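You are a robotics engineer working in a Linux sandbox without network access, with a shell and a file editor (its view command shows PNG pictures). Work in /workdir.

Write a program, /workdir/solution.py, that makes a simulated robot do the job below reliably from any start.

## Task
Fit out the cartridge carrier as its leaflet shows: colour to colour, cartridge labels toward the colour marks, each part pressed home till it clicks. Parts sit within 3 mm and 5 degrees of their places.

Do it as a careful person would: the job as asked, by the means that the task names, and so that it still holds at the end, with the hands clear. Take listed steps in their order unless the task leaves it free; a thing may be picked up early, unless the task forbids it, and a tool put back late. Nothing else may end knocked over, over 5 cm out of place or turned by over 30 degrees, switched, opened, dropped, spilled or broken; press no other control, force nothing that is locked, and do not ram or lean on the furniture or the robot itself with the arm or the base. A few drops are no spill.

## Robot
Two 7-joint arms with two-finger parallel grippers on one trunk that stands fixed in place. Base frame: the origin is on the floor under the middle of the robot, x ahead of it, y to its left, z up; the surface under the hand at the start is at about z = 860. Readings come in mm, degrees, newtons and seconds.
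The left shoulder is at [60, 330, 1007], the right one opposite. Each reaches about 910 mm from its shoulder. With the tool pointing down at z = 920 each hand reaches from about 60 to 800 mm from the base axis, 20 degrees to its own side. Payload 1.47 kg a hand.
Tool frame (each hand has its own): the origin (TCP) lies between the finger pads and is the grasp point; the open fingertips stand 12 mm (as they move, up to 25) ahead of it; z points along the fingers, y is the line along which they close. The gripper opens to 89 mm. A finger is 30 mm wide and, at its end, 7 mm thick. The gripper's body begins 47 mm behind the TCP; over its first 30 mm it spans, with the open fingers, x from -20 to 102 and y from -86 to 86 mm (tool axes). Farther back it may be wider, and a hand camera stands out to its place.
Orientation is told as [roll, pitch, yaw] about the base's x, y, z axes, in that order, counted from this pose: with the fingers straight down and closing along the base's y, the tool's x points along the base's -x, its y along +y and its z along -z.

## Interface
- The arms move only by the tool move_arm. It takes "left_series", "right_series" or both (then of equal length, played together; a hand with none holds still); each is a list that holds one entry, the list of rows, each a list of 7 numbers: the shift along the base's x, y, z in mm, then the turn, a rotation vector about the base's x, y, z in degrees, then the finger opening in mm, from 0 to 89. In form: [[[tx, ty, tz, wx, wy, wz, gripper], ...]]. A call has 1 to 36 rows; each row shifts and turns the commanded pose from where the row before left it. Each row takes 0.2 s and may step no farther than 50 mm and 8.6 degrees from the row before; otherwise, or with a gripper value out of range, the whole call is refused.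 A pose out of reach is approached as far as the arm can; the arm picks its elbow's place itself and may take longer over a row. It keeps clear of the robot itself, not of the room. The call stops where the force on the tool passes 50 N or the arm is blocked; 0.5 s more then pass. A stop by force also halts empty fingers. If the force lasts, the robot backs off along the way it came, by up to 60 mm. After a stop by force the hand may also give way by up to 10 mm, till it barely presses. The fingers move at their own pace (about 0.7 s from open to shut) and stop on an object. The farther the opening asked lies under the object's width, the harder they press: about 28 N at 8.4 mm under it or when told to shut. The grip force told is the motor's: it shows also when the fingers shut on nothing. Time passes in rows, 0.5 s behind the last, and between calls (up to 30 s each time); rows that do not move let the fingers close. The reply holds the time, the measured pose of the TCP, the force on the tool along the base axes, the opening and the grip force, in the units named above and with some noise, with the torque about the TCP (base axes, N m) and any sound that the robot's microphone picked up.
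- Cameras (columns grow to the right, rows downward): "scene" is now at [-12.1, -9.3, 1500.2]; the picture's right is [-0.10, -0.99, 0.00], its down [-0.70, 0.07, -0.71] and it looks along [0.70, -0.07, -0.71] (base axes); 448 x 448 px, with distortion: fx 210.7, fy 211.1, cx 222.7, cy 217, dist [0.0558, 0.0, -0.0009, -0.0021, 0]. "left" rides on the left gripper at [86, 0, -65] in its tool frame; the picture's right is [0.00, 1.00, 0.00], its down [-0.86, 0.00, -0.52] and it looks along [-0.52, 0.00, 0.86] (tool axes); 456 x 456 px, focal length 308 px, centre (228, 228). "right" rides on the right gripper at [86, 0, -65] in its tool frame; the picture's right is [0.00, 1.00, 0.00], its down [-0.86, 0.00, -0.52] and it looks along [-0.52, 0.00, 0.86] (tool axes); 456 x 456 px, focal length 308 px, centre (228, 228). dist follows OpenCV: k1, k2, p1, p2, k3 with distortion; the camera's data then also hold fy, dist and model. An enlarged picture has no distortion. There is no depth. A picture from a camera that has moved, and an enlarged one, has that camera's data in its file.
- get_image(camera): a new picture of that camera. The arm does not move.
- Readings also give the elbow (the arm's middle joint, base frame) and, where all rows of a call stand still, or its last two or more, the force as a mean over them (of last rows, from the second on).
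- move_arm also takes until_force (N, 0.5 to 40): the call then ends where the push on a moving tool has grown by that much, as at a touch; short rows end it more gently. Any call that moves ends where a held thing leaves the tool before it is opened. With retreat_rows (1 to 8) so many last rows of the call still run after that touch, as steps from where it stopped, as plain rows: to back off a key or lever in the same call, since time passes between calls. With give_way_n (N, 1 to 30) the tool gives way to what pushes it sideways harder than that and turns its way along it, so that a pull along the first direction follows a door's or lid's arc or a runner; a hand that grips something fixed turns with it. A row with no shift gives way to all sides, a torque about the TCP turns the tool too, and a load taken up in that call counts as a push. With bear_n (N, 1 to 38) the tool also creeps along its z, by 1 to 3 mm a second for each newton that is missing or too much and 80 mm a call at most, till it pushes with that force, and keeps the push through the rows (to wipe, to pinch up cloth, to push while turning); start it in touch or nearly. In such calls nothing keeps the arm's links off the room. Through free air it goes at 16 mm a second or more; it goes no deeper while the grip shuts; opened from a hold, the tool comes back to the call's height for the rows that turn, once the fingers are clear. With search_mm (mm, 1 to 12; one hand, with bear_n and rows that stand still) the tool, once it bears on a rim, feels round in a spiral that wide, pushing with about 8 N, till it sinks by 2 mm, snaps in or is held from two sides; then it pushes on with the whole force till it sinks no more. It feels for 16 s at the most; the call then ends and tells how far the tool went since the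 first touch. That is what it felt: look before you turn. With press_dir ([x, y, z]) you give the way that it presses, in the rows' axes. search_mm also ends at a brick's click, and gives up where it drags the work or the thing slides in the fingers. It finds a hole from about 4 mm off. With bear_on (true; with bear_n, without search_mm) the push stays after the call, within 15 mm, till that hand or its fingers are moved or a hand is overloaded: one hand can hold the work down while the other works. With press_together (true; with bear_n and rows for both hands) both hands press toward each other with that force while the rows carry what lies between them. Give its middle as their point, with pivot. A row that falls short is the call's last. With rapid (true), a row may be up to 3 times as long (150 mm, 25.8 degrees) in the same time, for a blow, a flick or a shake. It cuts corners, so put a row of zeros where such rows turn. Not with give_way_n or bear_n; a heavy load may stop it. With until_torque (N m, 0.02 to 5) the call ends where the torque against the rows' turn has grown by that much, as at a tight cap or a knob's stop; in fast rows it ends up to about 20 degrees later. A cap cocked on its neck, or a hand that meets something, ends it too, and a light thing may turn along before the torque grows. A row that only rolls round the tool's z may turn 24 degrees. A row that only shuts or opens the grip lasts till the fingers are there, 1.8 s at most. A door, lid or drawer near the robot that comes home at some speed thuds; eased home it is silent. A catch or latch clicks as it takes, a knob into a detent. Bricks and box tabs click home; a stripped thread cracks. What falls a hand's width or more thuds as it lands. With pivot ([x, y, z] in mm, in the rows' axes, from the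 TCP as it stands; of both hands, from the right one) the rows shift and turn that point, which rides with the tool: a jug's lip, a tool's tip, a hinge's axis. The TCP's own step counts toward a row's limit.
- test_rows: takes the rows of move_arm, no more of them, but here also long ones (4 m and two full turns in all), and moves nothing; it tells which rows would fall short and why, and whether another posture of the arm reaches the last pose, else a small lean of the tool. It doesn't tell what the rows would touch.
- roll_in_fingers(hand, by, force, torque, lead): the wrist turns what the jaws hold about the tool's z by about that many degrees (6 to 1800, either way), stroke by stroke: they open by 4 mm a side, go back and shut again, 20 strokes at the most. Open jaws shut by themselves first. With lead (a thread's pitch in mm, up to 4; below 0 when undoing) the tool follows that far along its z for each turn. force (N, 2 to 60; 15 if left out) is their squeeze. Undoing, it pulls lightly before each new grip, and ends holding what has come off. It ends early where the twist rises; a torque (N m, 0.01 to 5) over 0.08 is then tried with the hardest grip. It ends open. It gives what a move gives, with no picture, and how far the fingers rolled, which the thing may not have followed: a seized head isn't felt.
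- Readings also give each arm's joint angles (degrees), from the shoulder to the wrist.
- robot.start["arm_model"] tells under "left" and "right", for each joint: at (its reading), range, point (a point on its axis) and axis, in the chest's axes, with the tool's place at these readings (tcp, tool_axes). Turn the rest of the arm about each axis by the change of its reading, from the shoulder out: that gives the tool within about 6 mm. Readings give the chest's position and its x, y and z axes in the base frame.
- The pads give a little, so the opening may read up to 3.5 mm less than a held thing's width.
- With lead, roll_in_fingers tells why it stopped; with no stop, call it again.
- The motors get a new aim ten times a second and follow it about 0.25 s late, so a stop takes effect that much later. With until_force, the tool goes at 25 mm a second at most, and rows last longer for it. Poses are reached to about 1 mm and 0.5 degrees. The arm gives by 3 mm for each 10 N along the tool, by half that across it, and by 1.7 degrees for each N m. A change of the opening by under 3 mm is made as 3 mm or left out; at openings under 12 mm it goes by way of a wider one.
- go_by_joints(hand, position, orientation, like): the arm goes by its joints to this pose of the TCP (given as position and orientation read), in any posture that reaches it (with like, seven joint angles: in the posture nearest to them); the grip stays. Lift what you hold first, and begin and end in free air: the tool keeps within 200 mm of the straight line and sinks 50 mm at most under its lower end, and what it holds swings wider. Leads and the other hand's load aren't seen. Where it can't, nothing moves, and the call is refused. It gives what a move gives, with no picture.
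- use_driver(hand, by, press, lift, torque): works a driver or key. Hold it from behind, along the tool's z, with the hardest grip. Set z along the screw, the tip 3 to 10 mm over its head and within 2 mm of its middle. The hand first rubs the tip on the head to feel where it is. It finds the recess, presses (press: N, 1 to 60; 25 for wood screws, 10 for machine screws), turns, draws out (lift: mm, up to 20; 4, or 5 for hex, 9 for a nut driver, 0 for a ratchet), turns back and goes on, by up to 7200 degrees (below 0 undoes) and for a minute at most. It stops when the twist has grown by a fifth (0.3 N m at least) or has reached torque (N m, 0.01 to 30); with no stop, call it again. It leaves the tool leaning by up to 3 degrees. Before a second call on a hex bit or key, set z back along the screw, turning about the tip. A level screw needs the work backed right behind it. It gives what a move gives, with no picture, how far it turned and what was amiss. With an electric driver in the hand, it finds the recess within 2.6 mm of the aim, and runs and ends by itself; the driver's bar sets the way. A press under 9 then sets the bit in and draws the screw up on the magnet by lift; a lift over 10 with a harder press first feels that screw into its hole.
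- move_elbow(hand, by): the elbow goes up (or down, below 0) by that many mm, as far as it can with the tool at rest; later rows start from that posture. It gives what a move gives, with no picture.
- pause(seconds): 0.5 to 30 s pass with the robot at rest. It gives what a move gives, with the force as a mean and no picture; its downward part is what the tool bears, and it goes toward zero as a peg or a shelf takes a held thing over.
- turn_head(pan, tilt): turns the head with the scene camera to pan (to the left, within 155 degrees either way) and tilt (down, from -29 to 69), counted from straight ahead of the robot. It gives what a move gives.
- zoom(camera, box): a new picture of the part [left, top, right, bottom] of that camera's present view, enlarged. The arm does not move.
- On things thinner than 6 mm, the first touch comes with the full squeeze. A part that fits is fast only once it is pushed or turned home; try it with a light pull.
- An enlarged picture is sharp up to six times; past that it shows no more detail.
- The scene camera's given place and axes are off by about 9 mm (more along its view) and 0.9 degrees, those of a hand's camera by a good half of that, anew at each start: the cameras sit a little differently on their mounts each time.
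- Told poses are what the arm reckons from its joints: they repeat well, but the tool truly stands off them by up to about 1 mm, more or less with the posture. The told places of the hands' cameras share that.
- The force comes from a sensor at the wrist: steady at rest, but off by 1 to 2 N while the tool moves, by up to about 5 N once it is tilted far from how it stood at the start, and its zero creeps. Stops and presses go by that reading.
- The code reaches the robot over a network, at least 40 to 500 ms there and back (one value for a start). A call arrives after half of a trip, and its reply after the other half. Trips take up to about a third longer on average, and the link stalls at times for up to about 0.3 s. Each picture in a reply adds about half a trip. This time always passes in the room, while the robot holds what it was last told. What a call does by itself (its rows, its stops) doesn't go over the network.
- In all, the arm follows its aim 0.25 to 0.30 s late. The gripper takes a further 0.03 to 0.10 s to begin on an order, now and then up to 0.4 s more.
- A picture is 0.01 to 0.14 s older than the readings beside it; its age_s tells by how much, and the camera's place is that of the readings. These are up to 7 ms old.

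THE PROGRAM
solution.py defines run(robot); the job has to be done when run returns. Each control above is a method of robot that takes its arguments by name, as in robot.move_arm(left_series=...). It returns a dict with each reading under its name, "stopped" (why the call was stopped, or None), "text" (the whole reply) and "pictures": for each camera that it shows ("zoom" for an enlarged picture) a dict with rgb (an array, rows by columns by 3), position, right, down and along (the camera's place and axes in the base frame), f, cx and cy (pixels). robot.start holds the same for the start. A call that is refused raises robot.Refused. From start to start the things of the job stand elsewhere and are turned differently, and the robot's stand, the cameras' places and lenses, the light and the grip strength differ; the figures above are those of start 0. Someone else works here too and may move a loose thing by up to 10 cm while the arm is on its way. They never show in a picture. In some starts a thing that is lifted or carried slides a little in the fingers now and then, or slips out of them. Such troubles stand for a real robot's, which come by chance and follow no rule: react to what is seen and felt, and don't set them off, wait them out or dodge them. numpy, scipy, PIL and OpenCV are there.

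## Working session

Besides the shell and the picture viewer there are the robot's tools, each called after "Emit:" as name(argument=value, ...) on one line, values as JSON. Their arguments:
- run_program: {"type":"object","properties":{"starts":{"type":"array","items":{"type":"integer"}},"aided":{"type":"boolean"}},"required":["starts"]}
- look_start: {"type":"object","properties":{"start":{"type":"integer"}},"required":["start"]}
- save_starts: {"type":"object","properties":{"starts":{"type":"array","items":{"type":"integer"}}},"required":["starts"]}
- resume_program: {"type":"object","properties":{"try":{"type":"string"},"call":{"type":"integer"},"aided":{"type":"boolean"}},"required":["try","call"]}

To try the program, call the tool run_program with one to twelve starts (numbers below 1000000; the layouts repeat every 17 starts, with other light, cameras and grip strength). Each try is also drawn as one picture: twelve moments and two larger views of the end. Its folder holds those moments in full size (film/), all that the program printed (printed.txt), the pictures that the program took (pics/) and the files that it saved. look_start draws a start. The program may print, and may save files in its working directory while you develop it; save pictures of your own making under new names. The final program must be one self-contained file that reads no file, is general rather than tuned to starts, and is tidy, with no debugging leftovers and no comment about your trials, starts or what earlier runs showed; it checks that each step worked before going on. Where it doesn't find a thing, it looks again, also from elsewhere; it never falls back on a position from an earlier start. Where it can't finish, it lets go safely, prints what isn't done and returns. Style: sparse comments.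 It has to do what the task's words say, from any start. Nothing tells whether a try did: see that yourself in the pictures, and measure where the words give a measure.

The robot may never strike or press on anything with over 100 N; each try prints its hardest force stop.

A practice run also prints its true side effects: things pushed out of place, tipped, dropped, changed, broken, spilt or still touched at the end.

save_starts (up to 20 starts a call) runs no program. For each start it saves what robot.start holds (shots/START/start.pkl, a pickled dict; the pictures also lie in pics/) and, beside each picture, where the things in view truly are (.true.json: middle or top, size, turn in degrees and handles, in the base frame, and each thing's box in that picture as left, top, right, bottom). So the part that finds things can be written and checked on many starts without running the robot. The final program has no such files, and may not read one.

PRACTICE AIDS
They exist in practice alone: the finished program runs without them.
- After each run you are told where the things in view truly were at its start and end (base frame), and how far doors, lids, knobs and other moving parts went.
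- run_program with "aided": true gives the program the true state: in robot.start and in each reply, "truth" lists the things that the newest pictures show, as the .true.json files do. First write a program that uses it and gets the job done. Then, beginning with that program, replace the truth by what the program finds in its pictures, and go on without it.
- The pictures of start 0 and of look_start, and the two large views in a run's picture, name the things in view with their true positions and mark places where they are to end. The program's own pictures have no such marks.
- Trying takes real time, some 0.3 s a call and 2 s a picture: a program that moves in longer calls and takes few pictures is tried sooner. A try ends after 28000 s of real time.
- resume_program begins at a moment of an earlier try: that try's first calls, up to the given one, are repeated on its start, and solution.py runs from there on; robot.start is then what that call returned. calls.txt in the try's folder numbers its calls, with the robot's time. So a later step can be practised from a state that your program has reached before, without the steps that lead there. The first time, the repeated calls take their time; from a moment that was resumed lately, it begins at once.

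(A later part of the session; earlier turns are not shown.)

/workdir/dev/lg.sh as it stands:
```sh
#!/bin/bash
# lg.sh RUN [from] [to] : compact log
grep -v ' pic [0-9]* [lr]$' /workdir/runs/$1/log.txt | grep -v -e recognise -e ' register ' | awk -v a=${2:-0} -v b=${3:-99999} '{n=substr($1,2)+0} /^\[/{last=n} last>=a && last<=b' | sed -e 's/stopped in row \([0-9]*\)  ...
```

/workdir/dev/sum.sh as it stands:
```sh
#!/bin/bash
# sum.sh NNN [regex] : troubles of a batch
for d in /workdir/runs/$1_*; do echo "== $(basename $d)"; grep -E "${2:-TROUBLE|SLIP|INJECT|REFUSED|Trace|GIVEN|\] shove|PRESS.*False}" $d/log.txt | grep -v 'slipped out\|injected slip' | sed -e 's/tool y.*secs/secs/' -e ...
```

Emit:
run_program(starts=[84,85,86,87,89,91], aided=true)

```text
start 84: the program ran to its end; ended at 3721 s after 1466 calls; force stops 0; side effects: none; picture: runs/028_start84/film.png
truly, at the start (base frame, mm): print head middle [644.0, -281.0, 874.0], turned 83.0 degrees; strip sensor middle [485.0, -289.0, 874.0], turned 47.0 degrees; black cartridge middle [490.0, -78.0, 879.0], turned -156.0 degrees; grey cartridge middle [526.0, 79.0, 875.0], turned 68.0 degrees; blue cartridge middle [613.0, 151.0, 875.0], turned -73.0 degrees; pink cartridge middle [575.0, 215.0, 875.0], turned -170.0 degrees; yellow cartridge middle [471.0, 139.0, 875.0], turned 107.0 degrees; black tube connector middle [440.0, -191.0, 872.0], turned -10.0 degrees; grey tube connector middle [632.0, -342.0, 872.0], turned 84.0 degrees; blue tube connector middle [493.0, -340.0, 872.0], turned 49.0 degrees; pink tube connector middle [508.0, -228.0, 872.0], turned -79.0 degrees; yellow tube connector middle [478.0, 84.0, 872.0], turned 54.0 degrees; clamp bar middle [643.0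, -19.0, 872.0], turned -99.0 degrees; green job board middle [546.0, -50.0, 867.0], turned -90.0 degrees; carrier body middle [571.0, -65.0, 903.0], turned -90.0 degrees; teal t-shirt middle [558.0, 380.0, 882.0], its own corners (two of the hem, then the upper outer ends) [[507.0, 357.0, 863.0], [562.0, 386.0, 862.0], [590.0, 318.0, 861.0], [514.0, 495.0, 861.0]], the middle of its top edge [603.0, 415.0, 862.0], 22% lying open
truly, at the end (base frame, mm): strip sensor middle [567.0, -141.0, 882.0], turned -90.0 degrees; black cartridge middle [567.0, -7.0, 913.0], turned -90.0 degrees; grey cartridge middle [567.0, -32.0, 913.0], turned -90.0 degrees; blue cartridge middle [567.0, -53.0, 913.0], turned -90.0 degrees; pink cartridge middle [567.0, -74.0, 913.0], turned -90.0 degrees; yellow cartridge middle [567.0, -95.0, 913.0], turned -90.0 degrees; black tube connector middle [441.0, -191.0, 872.0], turned -10.0 degrees; grey tube connector middle [581.0, -32.0, 943.0], turned -128.0 degrees; blue tube connector middle [580.0, -53.0, 943.0], turned -22.0 degrees; pink tube connector middle [580.0, -74.0, 943.0], turned 19.0 degrees; yellow tube connector middle [580.0, -95.0, 943.0], turned -155.0 degrees; clamp bar middle [555.0, -49.0, 937.0], turned -90.0 degrees; teal t-shirt middle [558.0, 380.0, 882.0], its own corners (two of the hem, then the upper outer ends) [[507.0, 357.0, 863.0], [562.0, 386.0, 862.0], [590.0, 318.0, 861.0], [514.0, 495.0, 861.0]], the middle of its top edge [603.0, 415.0, 862.0], 22% lying open; folded teal t-shirt middle [561.0, -494.0, 891.0], turned -89.0 degrees; folded teal t-shirt middle [571.0, -490.0, 870.0], turned -91.0 degrees
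given up black connector it does not go home
seated 12 calls 1466 sim 3720.6 real 3037

start 85: the program ran to its end; ended at 1821 s after 763 calls; force stops 0; side effects: none; picture: runs/028_start85/film.png
truly, at the start (base frame, mm): print head middle [509.0, -341.0, 874.0], turned 102.0 degrees; strip sensor middle [503.0, -237.0, 874.0], turned -176.0 degrees; black cartridge middle [803.0, 18.0, 873.0], turned -177.0 degrees; grey cartridge middle [532.0, 78.0, 875.0], turned 75.0 degrees; blue cartridge middle [694.0, -64.0, 892.0], turned 21.0 degrees; pink cartridge middle [599.0, 108.0, 875.0], turned 10.0 degrees; yellow cartridge middle [537.0, 169.0, 875.0], turned 22.0 degrees; black tube connector middle [640.0, -317.0, 872.0], turned -173.0 degrees; grey tube connector middle [689.0, -388.0, 872.0], turned 172.0 degrees; blue tube connector middle [580.0, -296.0, 872.0], turned -21.0 degrees; pink tube connector middle [455.0, -120.0, 866.0], turned -129.0 degrees; yellow tube connector middle [610.0, -378.0, 872.0], turned -180.0 degrees; clamp bar middle [518.0, -100.0, 872.0], turned -90.0 degrees; green job board middle [596.0, -100.0, 867.0], turned -90.0 degrees; carrier body middle [621.0, -115.0, 903.0], turned -90.0 degrees; teal t-shirt middle [608.0, 330.0, 882.0], its own corners (two of the hem, then the upper outer ends) [[557.0, 307.0, 863.0], [612.0, 336.0, 862.0], [640.0, 268.0, 861.0], [564.0, 445.0, 861.0]], the middle of its top edge [653.0, 365.0, 862.0], 22% lying open
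truly, at the end (base frame, mm): strip sensor middle [617.0, -191.0, 882.0], turned -90.0 degrees; black cartridge middle [616.0, -57.0, 913.0], turned -90.0 degrees; grey cartridge middle [616.0, -82.0, 913.0], turned -90.0 degrees; blue cartridge middle [616.0, -103.0, 913.0], turned -90.0 degrees; pink cartridge middle [617.0, -124.0, 913.0], turned -90.0 degrees; yellow cartridge middle [617.0, -145.0, 913.0], turned -90.0 degrees; pink tube connector middle [630.0, -124.0, 943.0], turned 167.0 degrees; clamp bar middle [604.0, -99.0, 937.0], turned 90.0 degrees; teal t-shirt middle [608.0, 330.0, 882.0], its own corners (two of the hem, then the upper outer ends) [[557.0, 307.0, 863.0], [612.0, 336.0, 862.0], [640.0, 268.0, 861.0], [564.0, 445.0, 861.0]], the middle of its top edge [653.0, 365.0, 862.0], 22% lying open; folded teal t-shirt middle [611.0, -544.0, 891.0], turned -89.0 degrees; folded teal t-shirt middle [621.0, -540.0, 870.0], turned -91.0 degrees
seated 13 calls 763 sim 1821.4 real 1371

start 86: the program ran to its end; ended at 1864 s after 845 calls; force stops 0; side effects: none; picture: runs/028_start86/film.png
truly, at the start (base frame, mm): print head middle [606.0, -273.0, 874.0], turned 112.0 degrees; strip sensor middle [568.0, -208.0, 874.0], turned 164.0 degrees; black cartridge middle [589.0, 142.0, 879.0], turned -39.0 degrees; grey cartridge middle [468.0, -2.0, 875.0], turned 152.0 degrees; blue cartridge middle [469.0, 171.0, 875.0], turned 157.0 degrees; pink cartridge middle [518.0, 168.0, 875.0], turned -8.0 degrees; yellow cartridge middle [503.0, -84.0, 875.0], turned 169.0 degrees; black tube connector middle [499.0, -211.0, 872.0], turned -106.0 degrees; grey tube connector middle [546.0, 91.0, 872.0], turned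 8.0 degrees; blue tube connector middle [502.0, -174.0, 872.0], turned -52.0 degrees; pink tube connector middle [665.0, -166.0, 874.0], turned 179.0 degrees; yellow tube connector middle [632.0, -147.0, 872.0], turned 25.0 degrees; clamp bar middle [644.0, -11.0, 872.0], turned 89.0 degrees; green job board middle [546.0, -50.0, 867.0], turned -90.0 degrees; carrier body middle [571.0, -65.0, 903.0], turned -90.0 degrees; teal t-shirt middle [558.0, 380.0, 882.0], its own corners (two of the hem, then the upper outer ends) [[507.0, 357.0, 863.0], [562.0, 386.0, 862.0], [590.0, 318.0, 861.0], [514.0, 495.0, 861.0]], the middle of its top edge [603.0, 415.0, 862.0], 22% lying open
truly, at the end (base frame, mm): strip sensor middle [567.0, -142.0, 882.0], turned -90.0 degrees; black cartridge middle [567.0, -7.0, 913.0], turned -90.0 degrees; grey cartridge middle [567.0, -32.0, 913.0], turned -90.0 degrees; blue cartridge middle [567.0, -53.0, 913.0], turned -90.0 degrees; pink cartridge middle [567.0, -74.0, 913.0], turned -90.0 degrees; yellow cartridge middle [567.0, -95.0, 913.0], turned -90.0 degrees; clamp bar middle [555.0, -50.0, 937.0], turned -90.0 degrees; teal t-shirt middle [558.0, 380.0, 882.0], its own corners (two of the hem, then the upper outer ends) [[507.0, 357.0, 863.0], [562.0, 386.0, 862.0], [590.0, 318.0, 861.0], [514.0, 495.0, 861.0]], the middle of its top edge [603.0, 415.0, 862.0], 22% lying open; folded teal t-shirt middle [561.0, -494.0, 891.0], turned -89.0 degrees; folded teal t-shirt middle [571.0, -490.0, 870.0], turned -91.0 degrees
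seated 13 calls 845 sim 1863.9 real 1350

start 87: the program ran to its end; ended at 1662 s after 764 calls; force stops 0; side effects: none; picture: runs/028_start87/film.png
truly, at the start (base frame, mm): print head middle [482.0, -209.0, 874.0], turned 153.0 degrees; strip sensor middle [636.0, -97.0, 874.0], turned 156.0 degrees; black cartridge middle [638.0, 130.0, 879.0], turned -67.0 degrees; grey cartridge middle [457.0, 94.0, 875.0], turned -154.0 degrees; blue cartridge middle [510.0, 214.0, 875.0], turned 80.0 degrees; pink cartridge middle [601.0, 210.0, 892.0], turned -95.0 degrees; yellow cartridge middle [653.0, 33.0, 892.0], turned 171.0 degrees; black tube connector middle [615.0, -233.0, 872.0], turned -19.0 degrees; grey tube connector middle [586.0, -312.0, 872.0], turned 15.0 degrees; blue tube connector middle [417.0, -332.0, 871.0], turned -161.0 degrees; pink tube connector middle [504.0, -151.0, 872.0], turned -108.0 degrees; yellow tube connector middle [473.0, -153.0, 872.0], turned -79.0 degrees; clamp bar middle [468.0, -50.0, 872.0], turned -90.0 degrees; green job board middle [546.0, -50.0, 867.0], turned -90.0 degrees; carrier body middle [571.0, -65.0, 903.0], turned -90.0 degrees; teal t-shirt middle [558.0, 380.0, 882.0], its own corners (two of the hem, then the upper outer ends) [[507.0, 357.0, 863.0], [562.0, 386.0, 862.0], [590.0, 318.0, 861.0], [514.0, 495.0, 861.0]], the middle of its top edge [603.0, 415.0, 862.0], 22% lying open
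truly, at the end (base frame, mm): print head middle [567.0, -49.0, 878.0], turned 90.0 degrees; strip sensor middle [567.0, -141.0, 882.0], turned -90.0 degrees; black cartridge middle [567.0, -7.0, 913.0], turned -90.0 degrees; grey cartridge middle [567.0, -32.0, 913.0], turned -90.0 degrees; blue cartridge middle [567.0, -53.0, 913.0], turned -90.0 degrees; pink cartridge middle [567.0, -74.0, 913.0], turned -90.0 degrees; yellow cartridge middle [567.0, -95.0, 913.0], turned -90.0 degrees; black tube connector middle [580.0, -7.0, 943.0], turned 5.0 degrees; grey tube connector middle [580.0, -32.0, 943.0], turned 10.0 degrees; pink tube connector middle [580.0, -74.0, 943.0], turned 20.0 degrees; yellow tube connector middle [580.0, -95.0, 943.0], turned 96.0 degrees; clamp bar middle [555.0, -49.0, 937.0], turned 90.0 degrees; teal t-shirt middle [558.0, 380.0, 882.0], its own corners (two of the hem, then the upper outer ends) [[507.0, 357.0, 863.0], [562.0, 386.0, 862.0], [590.0, 318.0, 861.0], [514.0, 495.0, 861.0]], the middle of its top edge [603.0, 415.0, 862.0], 22% lying open; folded teal t-shirt middle [561.0, -494.0, 891.0], turned -89.0 degrees; folded teal t-shirt middle [571.0, -490.0, 870.0], turned -91.0 degrees
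seated 13 calls 764 sim 1662.1 real 1295

start 89: the program ran to its end; ended at 2097 s after 871 calls; force stops 0; side effects: none; picture: runs/028_start89/film.png
truly, at the start (base frame, mm): print head middle [452.0, -231.0, 874.0], turned 169.0 degrees; strip sensor middle [502.0, -135.0, 874.0], turned 72.0 degrees; black cartridge middle [525.0, 72.0, 879.0], turned 94.0 degrees; grey cartridge middle [469.0, 67.0, 875.0], turned 23.0 degrees; blue cartridge middle [468.0, 214.0, 875.0], turned -108.0 degrees; pink cartridge middle [690.0, 80.0, 872.0], turned 0.0 degrees; yellow cartridge middle [634.0, 168.0, 875.0], turned -1.0 degrees; black tube connector middle [499.0, -341.0, 872.0], turned -30.0 degrees; grey tube connector middle [687.0, -277.0, 866.0], turned -45.0 degrees; blue tube connector middle [446.0, -177.0, 872.0], turned -154.0 degrees; clamp bar middle [468.0, -50.0, 872.0], turned -90.0 degrees; folded teal t-shirt middle [561.0, -494.0, 891.0], turned -89.0 degrees; green job board middle [546.0, -50.0, 867.0], turned -90.0 degrees; folded teal t-shirt middle [571.0, -490.0, 870.0], turned -91.0 degrees; carrier body middle [571.0, -65.0, 903.0], turned -90.0 degrees; teal t-shirt middle [558.0, 380.0, 882.0], its own corners (two of the hem, then the upper outer ends) [[507.0, 357.0, 863.0], [562.0, 386.0, 862.0], [590.0, 318.0, 861.0], [514.0, 495.0, 861.0]], the middle of its top edge [603.0, 415.0, 862.0], 22% lying open
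truly, at the end (base frame, mm): strip sensor middle [567.0, -142.0, 882.0], turned -90.0 degrees; black cartridge middle [567.0, -7.0, 913.0], turned -90.0 degrees; grey cartridge middle [567.0, -32.0, 913.0], turned -90.0 degrees; blue cartridge middle [567.0, -53.0, 913.0], turned -90.0 degrees; pink cartridge middle [567.0, -74.0, 913.0], turned -90.0 degrees; yellow cartridge middle [567.0, -95.0, 913.0], turned -90.0 degrees; black tube connector middle [580.0, -7.0, 943.0], turned -130.0 degrees; grey tube connector middle [580.0, -32.0, 943.0], turned 38.0 degrees; clamp bar middle [555.0, -50.0, 937.0], turned 90.0 degrees; teal t-shirt middle [558.0, 380.0, 882.0], its own corners (two of the hem, then the upper outer ends) [[507.0, 357.0, 863.0], [562.0, 386.0, 862.0], [590.0, 318.0, 861.0], [514.0, 495.0, 861.0]], the middle of its top edge [603.0, 415.0, 862.0], 22% lying open; folded teal t-shirt middle [561.0, -494.0, 891.0], turned -89.0 degrees; folded teal t-shirt middle [571.0, -490.0, 870.0], turned -91.0 degrees
seated 13 calls 871 sim 2096.9 real 1447

start 91: the program ran to its end; ended at 1754 s after 808 calls; force stops 0; side effects: none; picture: runs/028_start91/film.png
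truly, at the start (base frame, mm): print head middle [594.0, -205.0, 874.0], turned -37.0 degrees; strip sensor middle [443.0, -335.0, 874.0], turned 88.0 degrees; black cartridge middle [517.0, 224.0, 879.0], turned -51.0 degrees; grey cartridge middle [531.0, 134.0, 875.0], turned -32.0 degrees; blue cartridge middle [480.0, 165.0, 875.0], turned -143.0 degrees; pink cartridge middle [625.0, 225.0, 875.0], turned -167.0 degrees; yellow cartridge middle [531.0, 71.0, 875.0], turned -56.0 degrees; black tube connector middle [496.0, -179.0, 872.0], turned -168.0 degrees; grey tube connector middle [480.0, 79.0, 872.0], turned 83.0 degrees; blue tube connector middle [515.0, -136.0, 872.0], turned -70.0 degrees; pink tube connector middle [468.0, -211.0, 872.0], turned 77.0 degrees; yellow tube connector middle [647.0, -228.0, 872.0], turned 31.0 degrees; clamp bar middle [468.0, -50.0, 872.0], turned -90.0 degrees; green job board middle [546.0, -50.0, 867.0], turned -90.0 degrees; carrier body middle [571.0, -65.0, 903.0], turned -90.0 degrees; teal t-shirt middle [558.0, 380.0, 882.0], its own corners (two of the hem, then the upper outer ends) [[507.0, 357.0, 863.0], [562.0, 386.0, 862.0], [590.0, 318.0, 861.0], [514.0, 495.0, 861.0]], the middle of its top edge [603.0, 415.0, 862.0], 22% lying open
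truly, at the end (base frame, mm): print head middle [567.0, -49.0, 878.0], turned -90.0 degrees; strip sensor middle [567.0, -141.0, 882.0], turned -90.0 degrees; black cartridge middle [567.0, -7.0, 913.0], turned -90.0 degrees; grey cartridge middle [567.0, -32.0, 913.0], turned -90.0 degrees; blue cartridge middle [567.0, -53.0, 913.0], turned -90.0 degrees; pink cartridge middle [567.0, -74.0, 913.0], turned -90.0 degrees; yellow cartridge middle [567.0, -95.0, 913.0], turned -90.0 degrees; grey tube connector middle [580.0, -32.0, 944.0], turned 12.0 degrees; blue tube connector middle [580.0, -53.0, 943.0], turned -26.0 degrees; clamp bar middle [555.0, -49.0, 937.0], turned 90.0 degrees; teal t-shirt middle [558.0, 380.0, 882.0], its own corners (two of the hem, then the upper outer ends) [[507.0, 357.0, 863.0], [562.0, 386.0, 862.0], [590.0, 318.0, 861.0], [514.0, 495.0, 861.0]], the middle of its top edge [603.0, 415.0, 862.0], 22% lying open; folded teal t-shirt middle [561.0, -494.0, 891.0], turned -89.0 degrees; folded teal t-shirt middle [571.0, -490.0, 870.0], turned -91.0 degrees
seated 13 calls 808 sim 1754.4 real 1377
```

```bash
cd /workdir; W=60 dev/sum.sh 028 | cut -c1-1500
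```

```text
== 028_start84
442 PRESS black connector False off goal [ 0. -0.1 -3. 1.8 -; 458 PRESS black connector False off goal [ 0.5 1.2 -0.2 0.9 ; 472 PRESS black connector False off goal [ 0.5 0.8 0.2 0.8 -; 475 insert it does not go home; 509 PRESS black connector False off goal [ 0.2 -0.1 -2.9 1.4; 523 PRESS black connector False off goal [ 0.5 0.6 -0.5 0.4 ; 541 PRESS black connector False off goal [ 0.3 1.8 -0.1 0.2 ; 544 insert it does not go home; 578 PRESS black connector False off goal [ 0.2 -0.3 -1.8 1.9; 594 PRESS black connector False off goal [ 0.7 1.2 -0.2 0.7 ; 608 PRESS black connector False off goal [ 0.6 1.1 -0.1 0.7 ; 611 insert it does not go home; 643 PRESS black connector False off goal [ 0. 0. -2.1 2.2 -1; 659 PRESS black connector False off goal [ 0.2 0.6 -0.1 1.2 ; 673 PRESS black connector False off goal [0.7 1.1 0.1 0.7 0.; 676 insert it does not go home; 691 pick it is not where it was; 717 PRESS black connector False off goal [ 0.9 0.9 -1.9 0.2 ; 733 PRESS black connector False off goal [ 0.9 0.9 -0.1 0.9 ; 749 PRESS black connector False off goal [ 0.5 1.2 -0. 0.8 0; 752 insert it does not go home; 786 PRESS black connector False off goal [-0.1 0.4 -1.9 2.2 ; 802 PRESS black connector False off goal [ 0.5 1.2 -0.3 0.7 ; 820 PRESS black connector False off goal [ 0.4 -0.2 -0.5 -0.; 823 insert it does not go home; 855 PRESS black connector False off goal [ 0.2 0.6 -2.1 1.7 ; 871 PRESS black connector False off goal [ 0.6 1. -0.2 0.5 0; 887 PRESS black connector False off
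== 028_start85
391 pick the grip missed; 531 INJECT blue connector [-67 -22 5] 0; 590 shove pink connector left [ 0.7 0.4 0.1 1.5 -0.1 1.2 0.4; 668 INJECT yellow connector [-67 62 6] 0
== 028_start86
86 SLIP orange sensor stand part at [ 568.5 -208.2 904.6] se; 445 SLIP black connector fit part at [ 654.7 -144.1 908.3] s; 457 shove black connector right [ 0.2 0.5 0. 1.3 -0. 1.3 -0.; 625 shove blue connector right [ 0.4 -0. 0. 2.1 0. 1.1 0.5] ; 634 INJECT blue connector [-49 -50 6] 8
== 028_start87
415 shove black connector right [ 0.4 0.4 -0. 1.6 -0.1 0.9 0; 424 INJECT black connector [ 50 -37 6] 4; 492 shove grey connector right [ 0.5 0.5 -0. 1.5 -0.1 1. 0.5; 501 INJECT grey connector [55 11 6] 4; 559 shove blue connector right [ 0.1 -0.4 -0.1 2.5 -0.1 1.1 
== 028_start89
454 INJECT black connector [-68 -25 6] 0; 518 INJECT grey connector [-67 32 6] 0; 572 SLIP grey connector fit part at [635.3 58.8 909.3] secs ; 717 shove pink connector right [ 0.4 0.4 -0. 1.6 -0.1 0.9 0.; 726 INJECT pink connector [ 48 -55 6] 4
== 028_start91
407 shove black connector right [ 0.5 0.5 -0. 1.4 -0.1 1. 0.; 416 INJECT black connector [49 17 6] 4; 505 shove grey connector right [ 0.4 0.4 -0. 1.6 -0.1 0.9 0.; 514 INJECT grey connector [ 51 -27 6] 4; 652 shove pink connector right [ 0.5 0.4 -0. 1.5 -0.1 1. 0.5; 661 INJECT pink connector [ 55 -15 6] 4
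```

```bash
cd /workdir; W=190 dev/lg.sh 028_start84 385 480 | head -90; grep -c . runs/028_start84/log.txt; grep 'PRESS' runs/028_start84/log.txt | grep -v black | cut -c1-120
```

```text
[388 1049] put_down <shift black connector right w13 o22 at [ 638.6 -339.7 895.5] lean 10 yaw 163> T[ 612. -257.9 895.5] z[-0.05, -0.17, -0.98] [ 0.3 0.4 -0.1 1.5 -0.1 1.3 0.5] [ 605.5 -260.
[390 1052] held pic 89 0.74 [-0. -0.5 -0. ] [0.1 0.9 1.2] true-est [-166.5 68.8 -28. ] tilt 94/94
[392 1058] move r uf3 [ 611.8 -258.4 894. ] F [0.6 0.1 0.4] w 13.2 g 27.6 | TOUCH
[394 1062] locate black connector
[401 1080] tumbled black connector pic 92 3 1.18 [ 604.3 -260.5 872.7] true-est [-164.3 69.5 -0.7] tilt 94/93
[401 1080] inspect black connector True pic 92 [ 604.3 -260.5 873.5] [-1.0, 0.3, -0.1] true-est [-164.3 69.5 -1.5] tilt 94/93
[401 1080] choose_place -> (T[ 605.7 -219.5 893.2] z[0.0, 0.91, -0.41], [-0.4 0.5 0.1 1.7 1. 1.5 -2.3], [ 605.7 -200.5 867. ])
[401 1080] pick <stand black connector right w13 o27 at [ 597.3 -258.4 894.9] lean 10 yaw -17>
[410 1118] put_down <stand black connector right w13 o27 at [ 597.3 -258.4 894.9] lean 10 yaw -17> T[ 605.7 -219.5 893.2] z[0.0, 0.91, -0.41] [-0.4 0.5 0.1 1.7 1. 1.5 -2.3] [ 605.7 -200.5 86
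[412 1123] held pic 94 0.45 [-0.3 0.2 -0.1] [0. 8.2 0.2] true-est [-165.2 11. -34.9] tilt 94/9
[414 1130] move r uf3 [ 606.1 -216.4 894. ] F [0.4 0.1 0.7] w 12.8 g 28.0 | TOUCH
[416 1133] locate black connector
[423 1151] tumbled black connector pic 97 3 1.12 [ 606.4 -204.9 878.7] true-est [-166.4 13.9 -6.7] tilt 94/1
[423 1151] inspect black connector True pic 97 [ 606.4 -204.9 879.5] [-0.0, 0.0, 1.0] true-est [-166.4 13.9 -7.5] tilt 94/0
[423 1151] pick <fit black connector right w13 o27 at [ 609.3 -204.2 895.1] lean 0 yaw -167>
[431 1180] insert <fit black connector right w13 o27 at [ 609.3 -204.2 895.1] lean 0 yaw -167>
[432 1184] move r {} [579.4 -12.6 989.5] F [ 0.4 -0.4 0. ] w 12.8 g 28.2 | 
[433 1184] held pic 99 0.20 [-0.6 0.6 -0.6] [ 0.6 -1.7 -0. ] true-est [-138.7 -183. -102. ] tilt 94/2
[434 1184] fit carrier 0.54 [-0.6, -0.11, 0.01, -0.0, -0.0, -0.26]
[435 1188] move r {} [580.6 -11.5 989.3] F [ 0.2 -0.3 0.3] w 12.8 g 27.5 | 
[436 1189] move r uf6 [579.5 -10.7 973.4] F [-0.3 -0.5 -0.2] w 12.8 g 28.2 | 
[437 1190] weigh -0.1
[438 1193] move r uf3 [579.7 -11.5 959.9] F [ 0.3 -0.2 1.1] w 12.8 g 28.2 | TOUCH
[439 1197] move r {'bear_n': 23, 'press_dir': [0, 0, -1], 'give_way_n': 2} [580. -11.3 958.9] F [-0.5 -1.6 22.9] w 12.8 g 27.8 | 
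[440 1198] move r uf1 [579.9 -11.3 959. ] F [-0.4 -0.4 1.1] w 12.8 g 27.9 | TOUCH
[441 1202] move r {'bear_n': 28, 'press_dir': [0, 0, -1], 'give_way_n': 2} [580. -11.5 956.6] F [ 0.3 0. 26.4] w 12.8 g 28.2 | 
[442 1204] move r uf1 [579.9 -11.6 956.8] F [-0.8 -0.5 1.1] w 12.8 g 28.0 | TOUCH
[442 1204] PRESS black connector False off goal [ 0. -0.1 -3. 1.8 -1.3 0. ]
[443 1205] move r {} [579.9 -11.4 961.7] F [-0.5 -0.2 -0.1] w 12.8 g 27.8 | 
[444 1207] weigh 0.5
[445 1208] move r {} [580.4 -11.3 989.7] F [-0.2 -0.2 -0.1] w 12.8 g 28.4 | 
[446 1210] move r {} [579.7 -12.5 989.9] F [-0.3 -0.3 0.2] w 12.8 g 27.9 | 
[447 1210] held pic 101 0.39 [-0.9 -0.2 -2.6] [-0.5 0.7 -0. ] true-est [-140. -183.5 -104.3] tilt 94/0
[448 1210] fit carrier 0.54 [0.4, 0.01, 0.0, 0.0, -0.0, 0.03]
[449 1213] move r {} [579.7 -12.7 989.7] F [ 0.1 -0.3 0.3] w 12.8 g 27.5 | 
[450 1215] move r uf6 [580. -12.8 970. ] F [ 0.2 -0.4 0.6] w 12.8 g 28.2 | 
[451 1216] weigh 0.5
[452 1218] move r uf3 [580.4 -12.7 964.9] F [-0.1 -0.2 0.6] w 12.8 g 27.9 | TOUCH
[453 1220] move r {'bear_n': 8, 'press_dir': [0, 0, -1], 'give_way_n': 2} [579.6 -12.2 957.3] F [0.6 2. 0.9] w 12.8 g 27.8 | 
[454 1222] move r uf1 [579.7 -12.1 957.2] F [0.1 1. 0.7] w 12.8 g 27.4 | TOUCH
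[455 1226] move r {'bear_n': 23, 'press_dir': [0, 0, -1], 'give_way_n': 2} [580.3 -11.7 956.9] F [-0.3 -0.4 22.3] w 12.8 g 27.5 | 
[456 1227] move r uf1 [580.2 -11.9 957.1] F [-0.6 -0.2 1.4] w 12.8 g 28.1 | TOUCH
[457 1231] move r {'bear_n': 28, 'press_dir': [0, 0, -1], 'give_way_n': 2} [580.5 -11.2 956.8] F [-0.8 -0.8 28.1] w 12.8 g 28.3 | 
[458 1232] move r uf1 [580.4 -11.4 957. ] F [-0.9 -0.9 1.1] w 12.8 g 27.6 | TOUCH
[458 1232] PRESS black connector False off goal [ 0.5 1.2 -0.2 0.9 -0.6 0.1]
[459 1234] move r {} [580.1 -11.4 961.4] F [-1. -0.5 -0.4] w 12.8 g 27.6 | 
[460 1235] weigh 0.2
[461 1237] move r {} [580.4 -11.6 987.8] F [ 0.1 -0.3 0.2] w 12.8 g 27.8 | 
[462 1239] move r {} [580.2 -13. 986.5] F [-0.1 -0.3 0.1] w 12.8 g 27.7 | 
[463 1239] held pic 103 0.44 [ 0.5 0.1 -0.5] [-0.2 -0.7 0. ] true-est [-140.3 -182.6 -101.4] tilt 94/0
[464 1239] fit carrier 0.56 [0.01, 0.08, -0.0, -0.0, -0.0, -0.03]
[465 1242] move r {} [580. -11.9 986.3] F [-0.1 -0.1 0. ] w 12.8 g 28.2 | 
[466 1244] move r uf6 [579.5 -12. 969.7] F [ 0.1 -0.2 0.1] w 12.8 g 27.5 | 
[467 1245] weigh 0.1
[468 1247] move r uf3 [579.6 -11.5 957.3] F [0.1 0.3 1.1] w 12.8 g 27.7 | TOUCH
[469 1251] move r {'bear_n': 23, 'press_dir': [0, 0, -1], 'give_way_n': 2} [580. -11.3 956.8] F [-1. -1. 23.1] w 12.8 g 27.4 | 
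[470 1253] move r uf1 [579.9 -11.4 957.1] F [-0.5 -0.5 1.4] w 12.8 g 27.7 | TOUCH
[471 1256] move r {'bear_n': 28, 'press_dir': [0, 0, -1], 'give_way_n': 2} [580.4 -11. 956.7] F [-2.1 -0.7 27.9] w 12.8 g 27.8 | 
[472 1258] move r uf1 [580.5 -11.1 956.9] F [-2.8 -1.3 2.1] w 12.8 g 27.2 | TOUCH
[472 1258] PRESS black connector False off goal [ 0.5 0.8 0.2 0.8 -0.3 -0.2]
[473 1260] move r {} [580.4 -11.3 961.3] F [-1.9 -0.7 0. ] w 12.8 g 27.3 | 
[474 1261] weigh 0.7
[475 1262] move r {} [580.8 -11.3 985.7] F [-0.2 -0.5 0. ] w 12.8 g 27.9 | 
[475 1262] TROUBLE in insert it does not go home
[475 1262] recover
[475 1262] choose_place -> (T[ 574.5 -291.8 892.7] z[0.0, 0.01, -1.0], [ 0.2 0.2 -0.1 1.9 0. 1.1 0.3], [ 570.3 -290.3 867. ])
[475 1262] put_down <shift black connector right w13 o27 at [ 609.3 -204.2 895.1] lean 0 yaw -167> T[ 574.5 -291.8 892.7] z[0.0, 0.01, -1.0] [ 0.2 0.2 -0.1 1.9 0. 1.1 0.3] [ 570.3 -290.3 867
[477 1269] held pic 105 0.50 [-0.1 0. -0.1] [-0.2 0.2 0. ] true-est [-130.5 99.6 -33.8] tilt 94/0
[479 1275] move r uf3 [ 574.5 -291.7 891.9] F [0.1 0. 0.7] w 12.8 g 27.7 | TOUCH
1476
[71 229]   PRESS amber head True off goal [-0.3 -0.1  1.   0.  -0.9  0.1]
[116 335]   PRESS orange sensor True off goal [-0.6 -0.8  1.   0.3 -1.  -0.1]
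[224 603]   PRESS grey cartridge True off goal [ 0.  -0.2 -0.1  0.7 -0.4  0.1]
[270 716]   PRESS blue cartridge True off goal [-0.2 -0.6  0.   0.1  0.3  0.3]
[319 838]   PRESS pink cartridge True off goal [-0.4 -0.1  0.   0.   0.1  0.2]
[365 959]   PRESS yellow cartridge True off goal [-0.3 -0.5  0.3  0.4 -0.1  0.1]
[1218 3059]   PRESS grey connector True off goal [-0.  -0.  -2.5  0.3 -0.9  0.2]
[1268 3187]   PRESS blue connector True off goal [-0.3  0.2 -0.3  0.7 -1.1 -0.2]
[1317 3307]   PRESS pink connector True off goal [ 0.8 -0.8 -1.3  0.7 -1.  -0.2]
[1436 3649]   PRESS yellow connector True off goal [-1.1  0.3  0.7  0.6 -2.4 -0. ]
[1462 3710]   PRESS white bar True off goal [-0.5  0.1  0.3 -0.4 -0.3  0.1]
```

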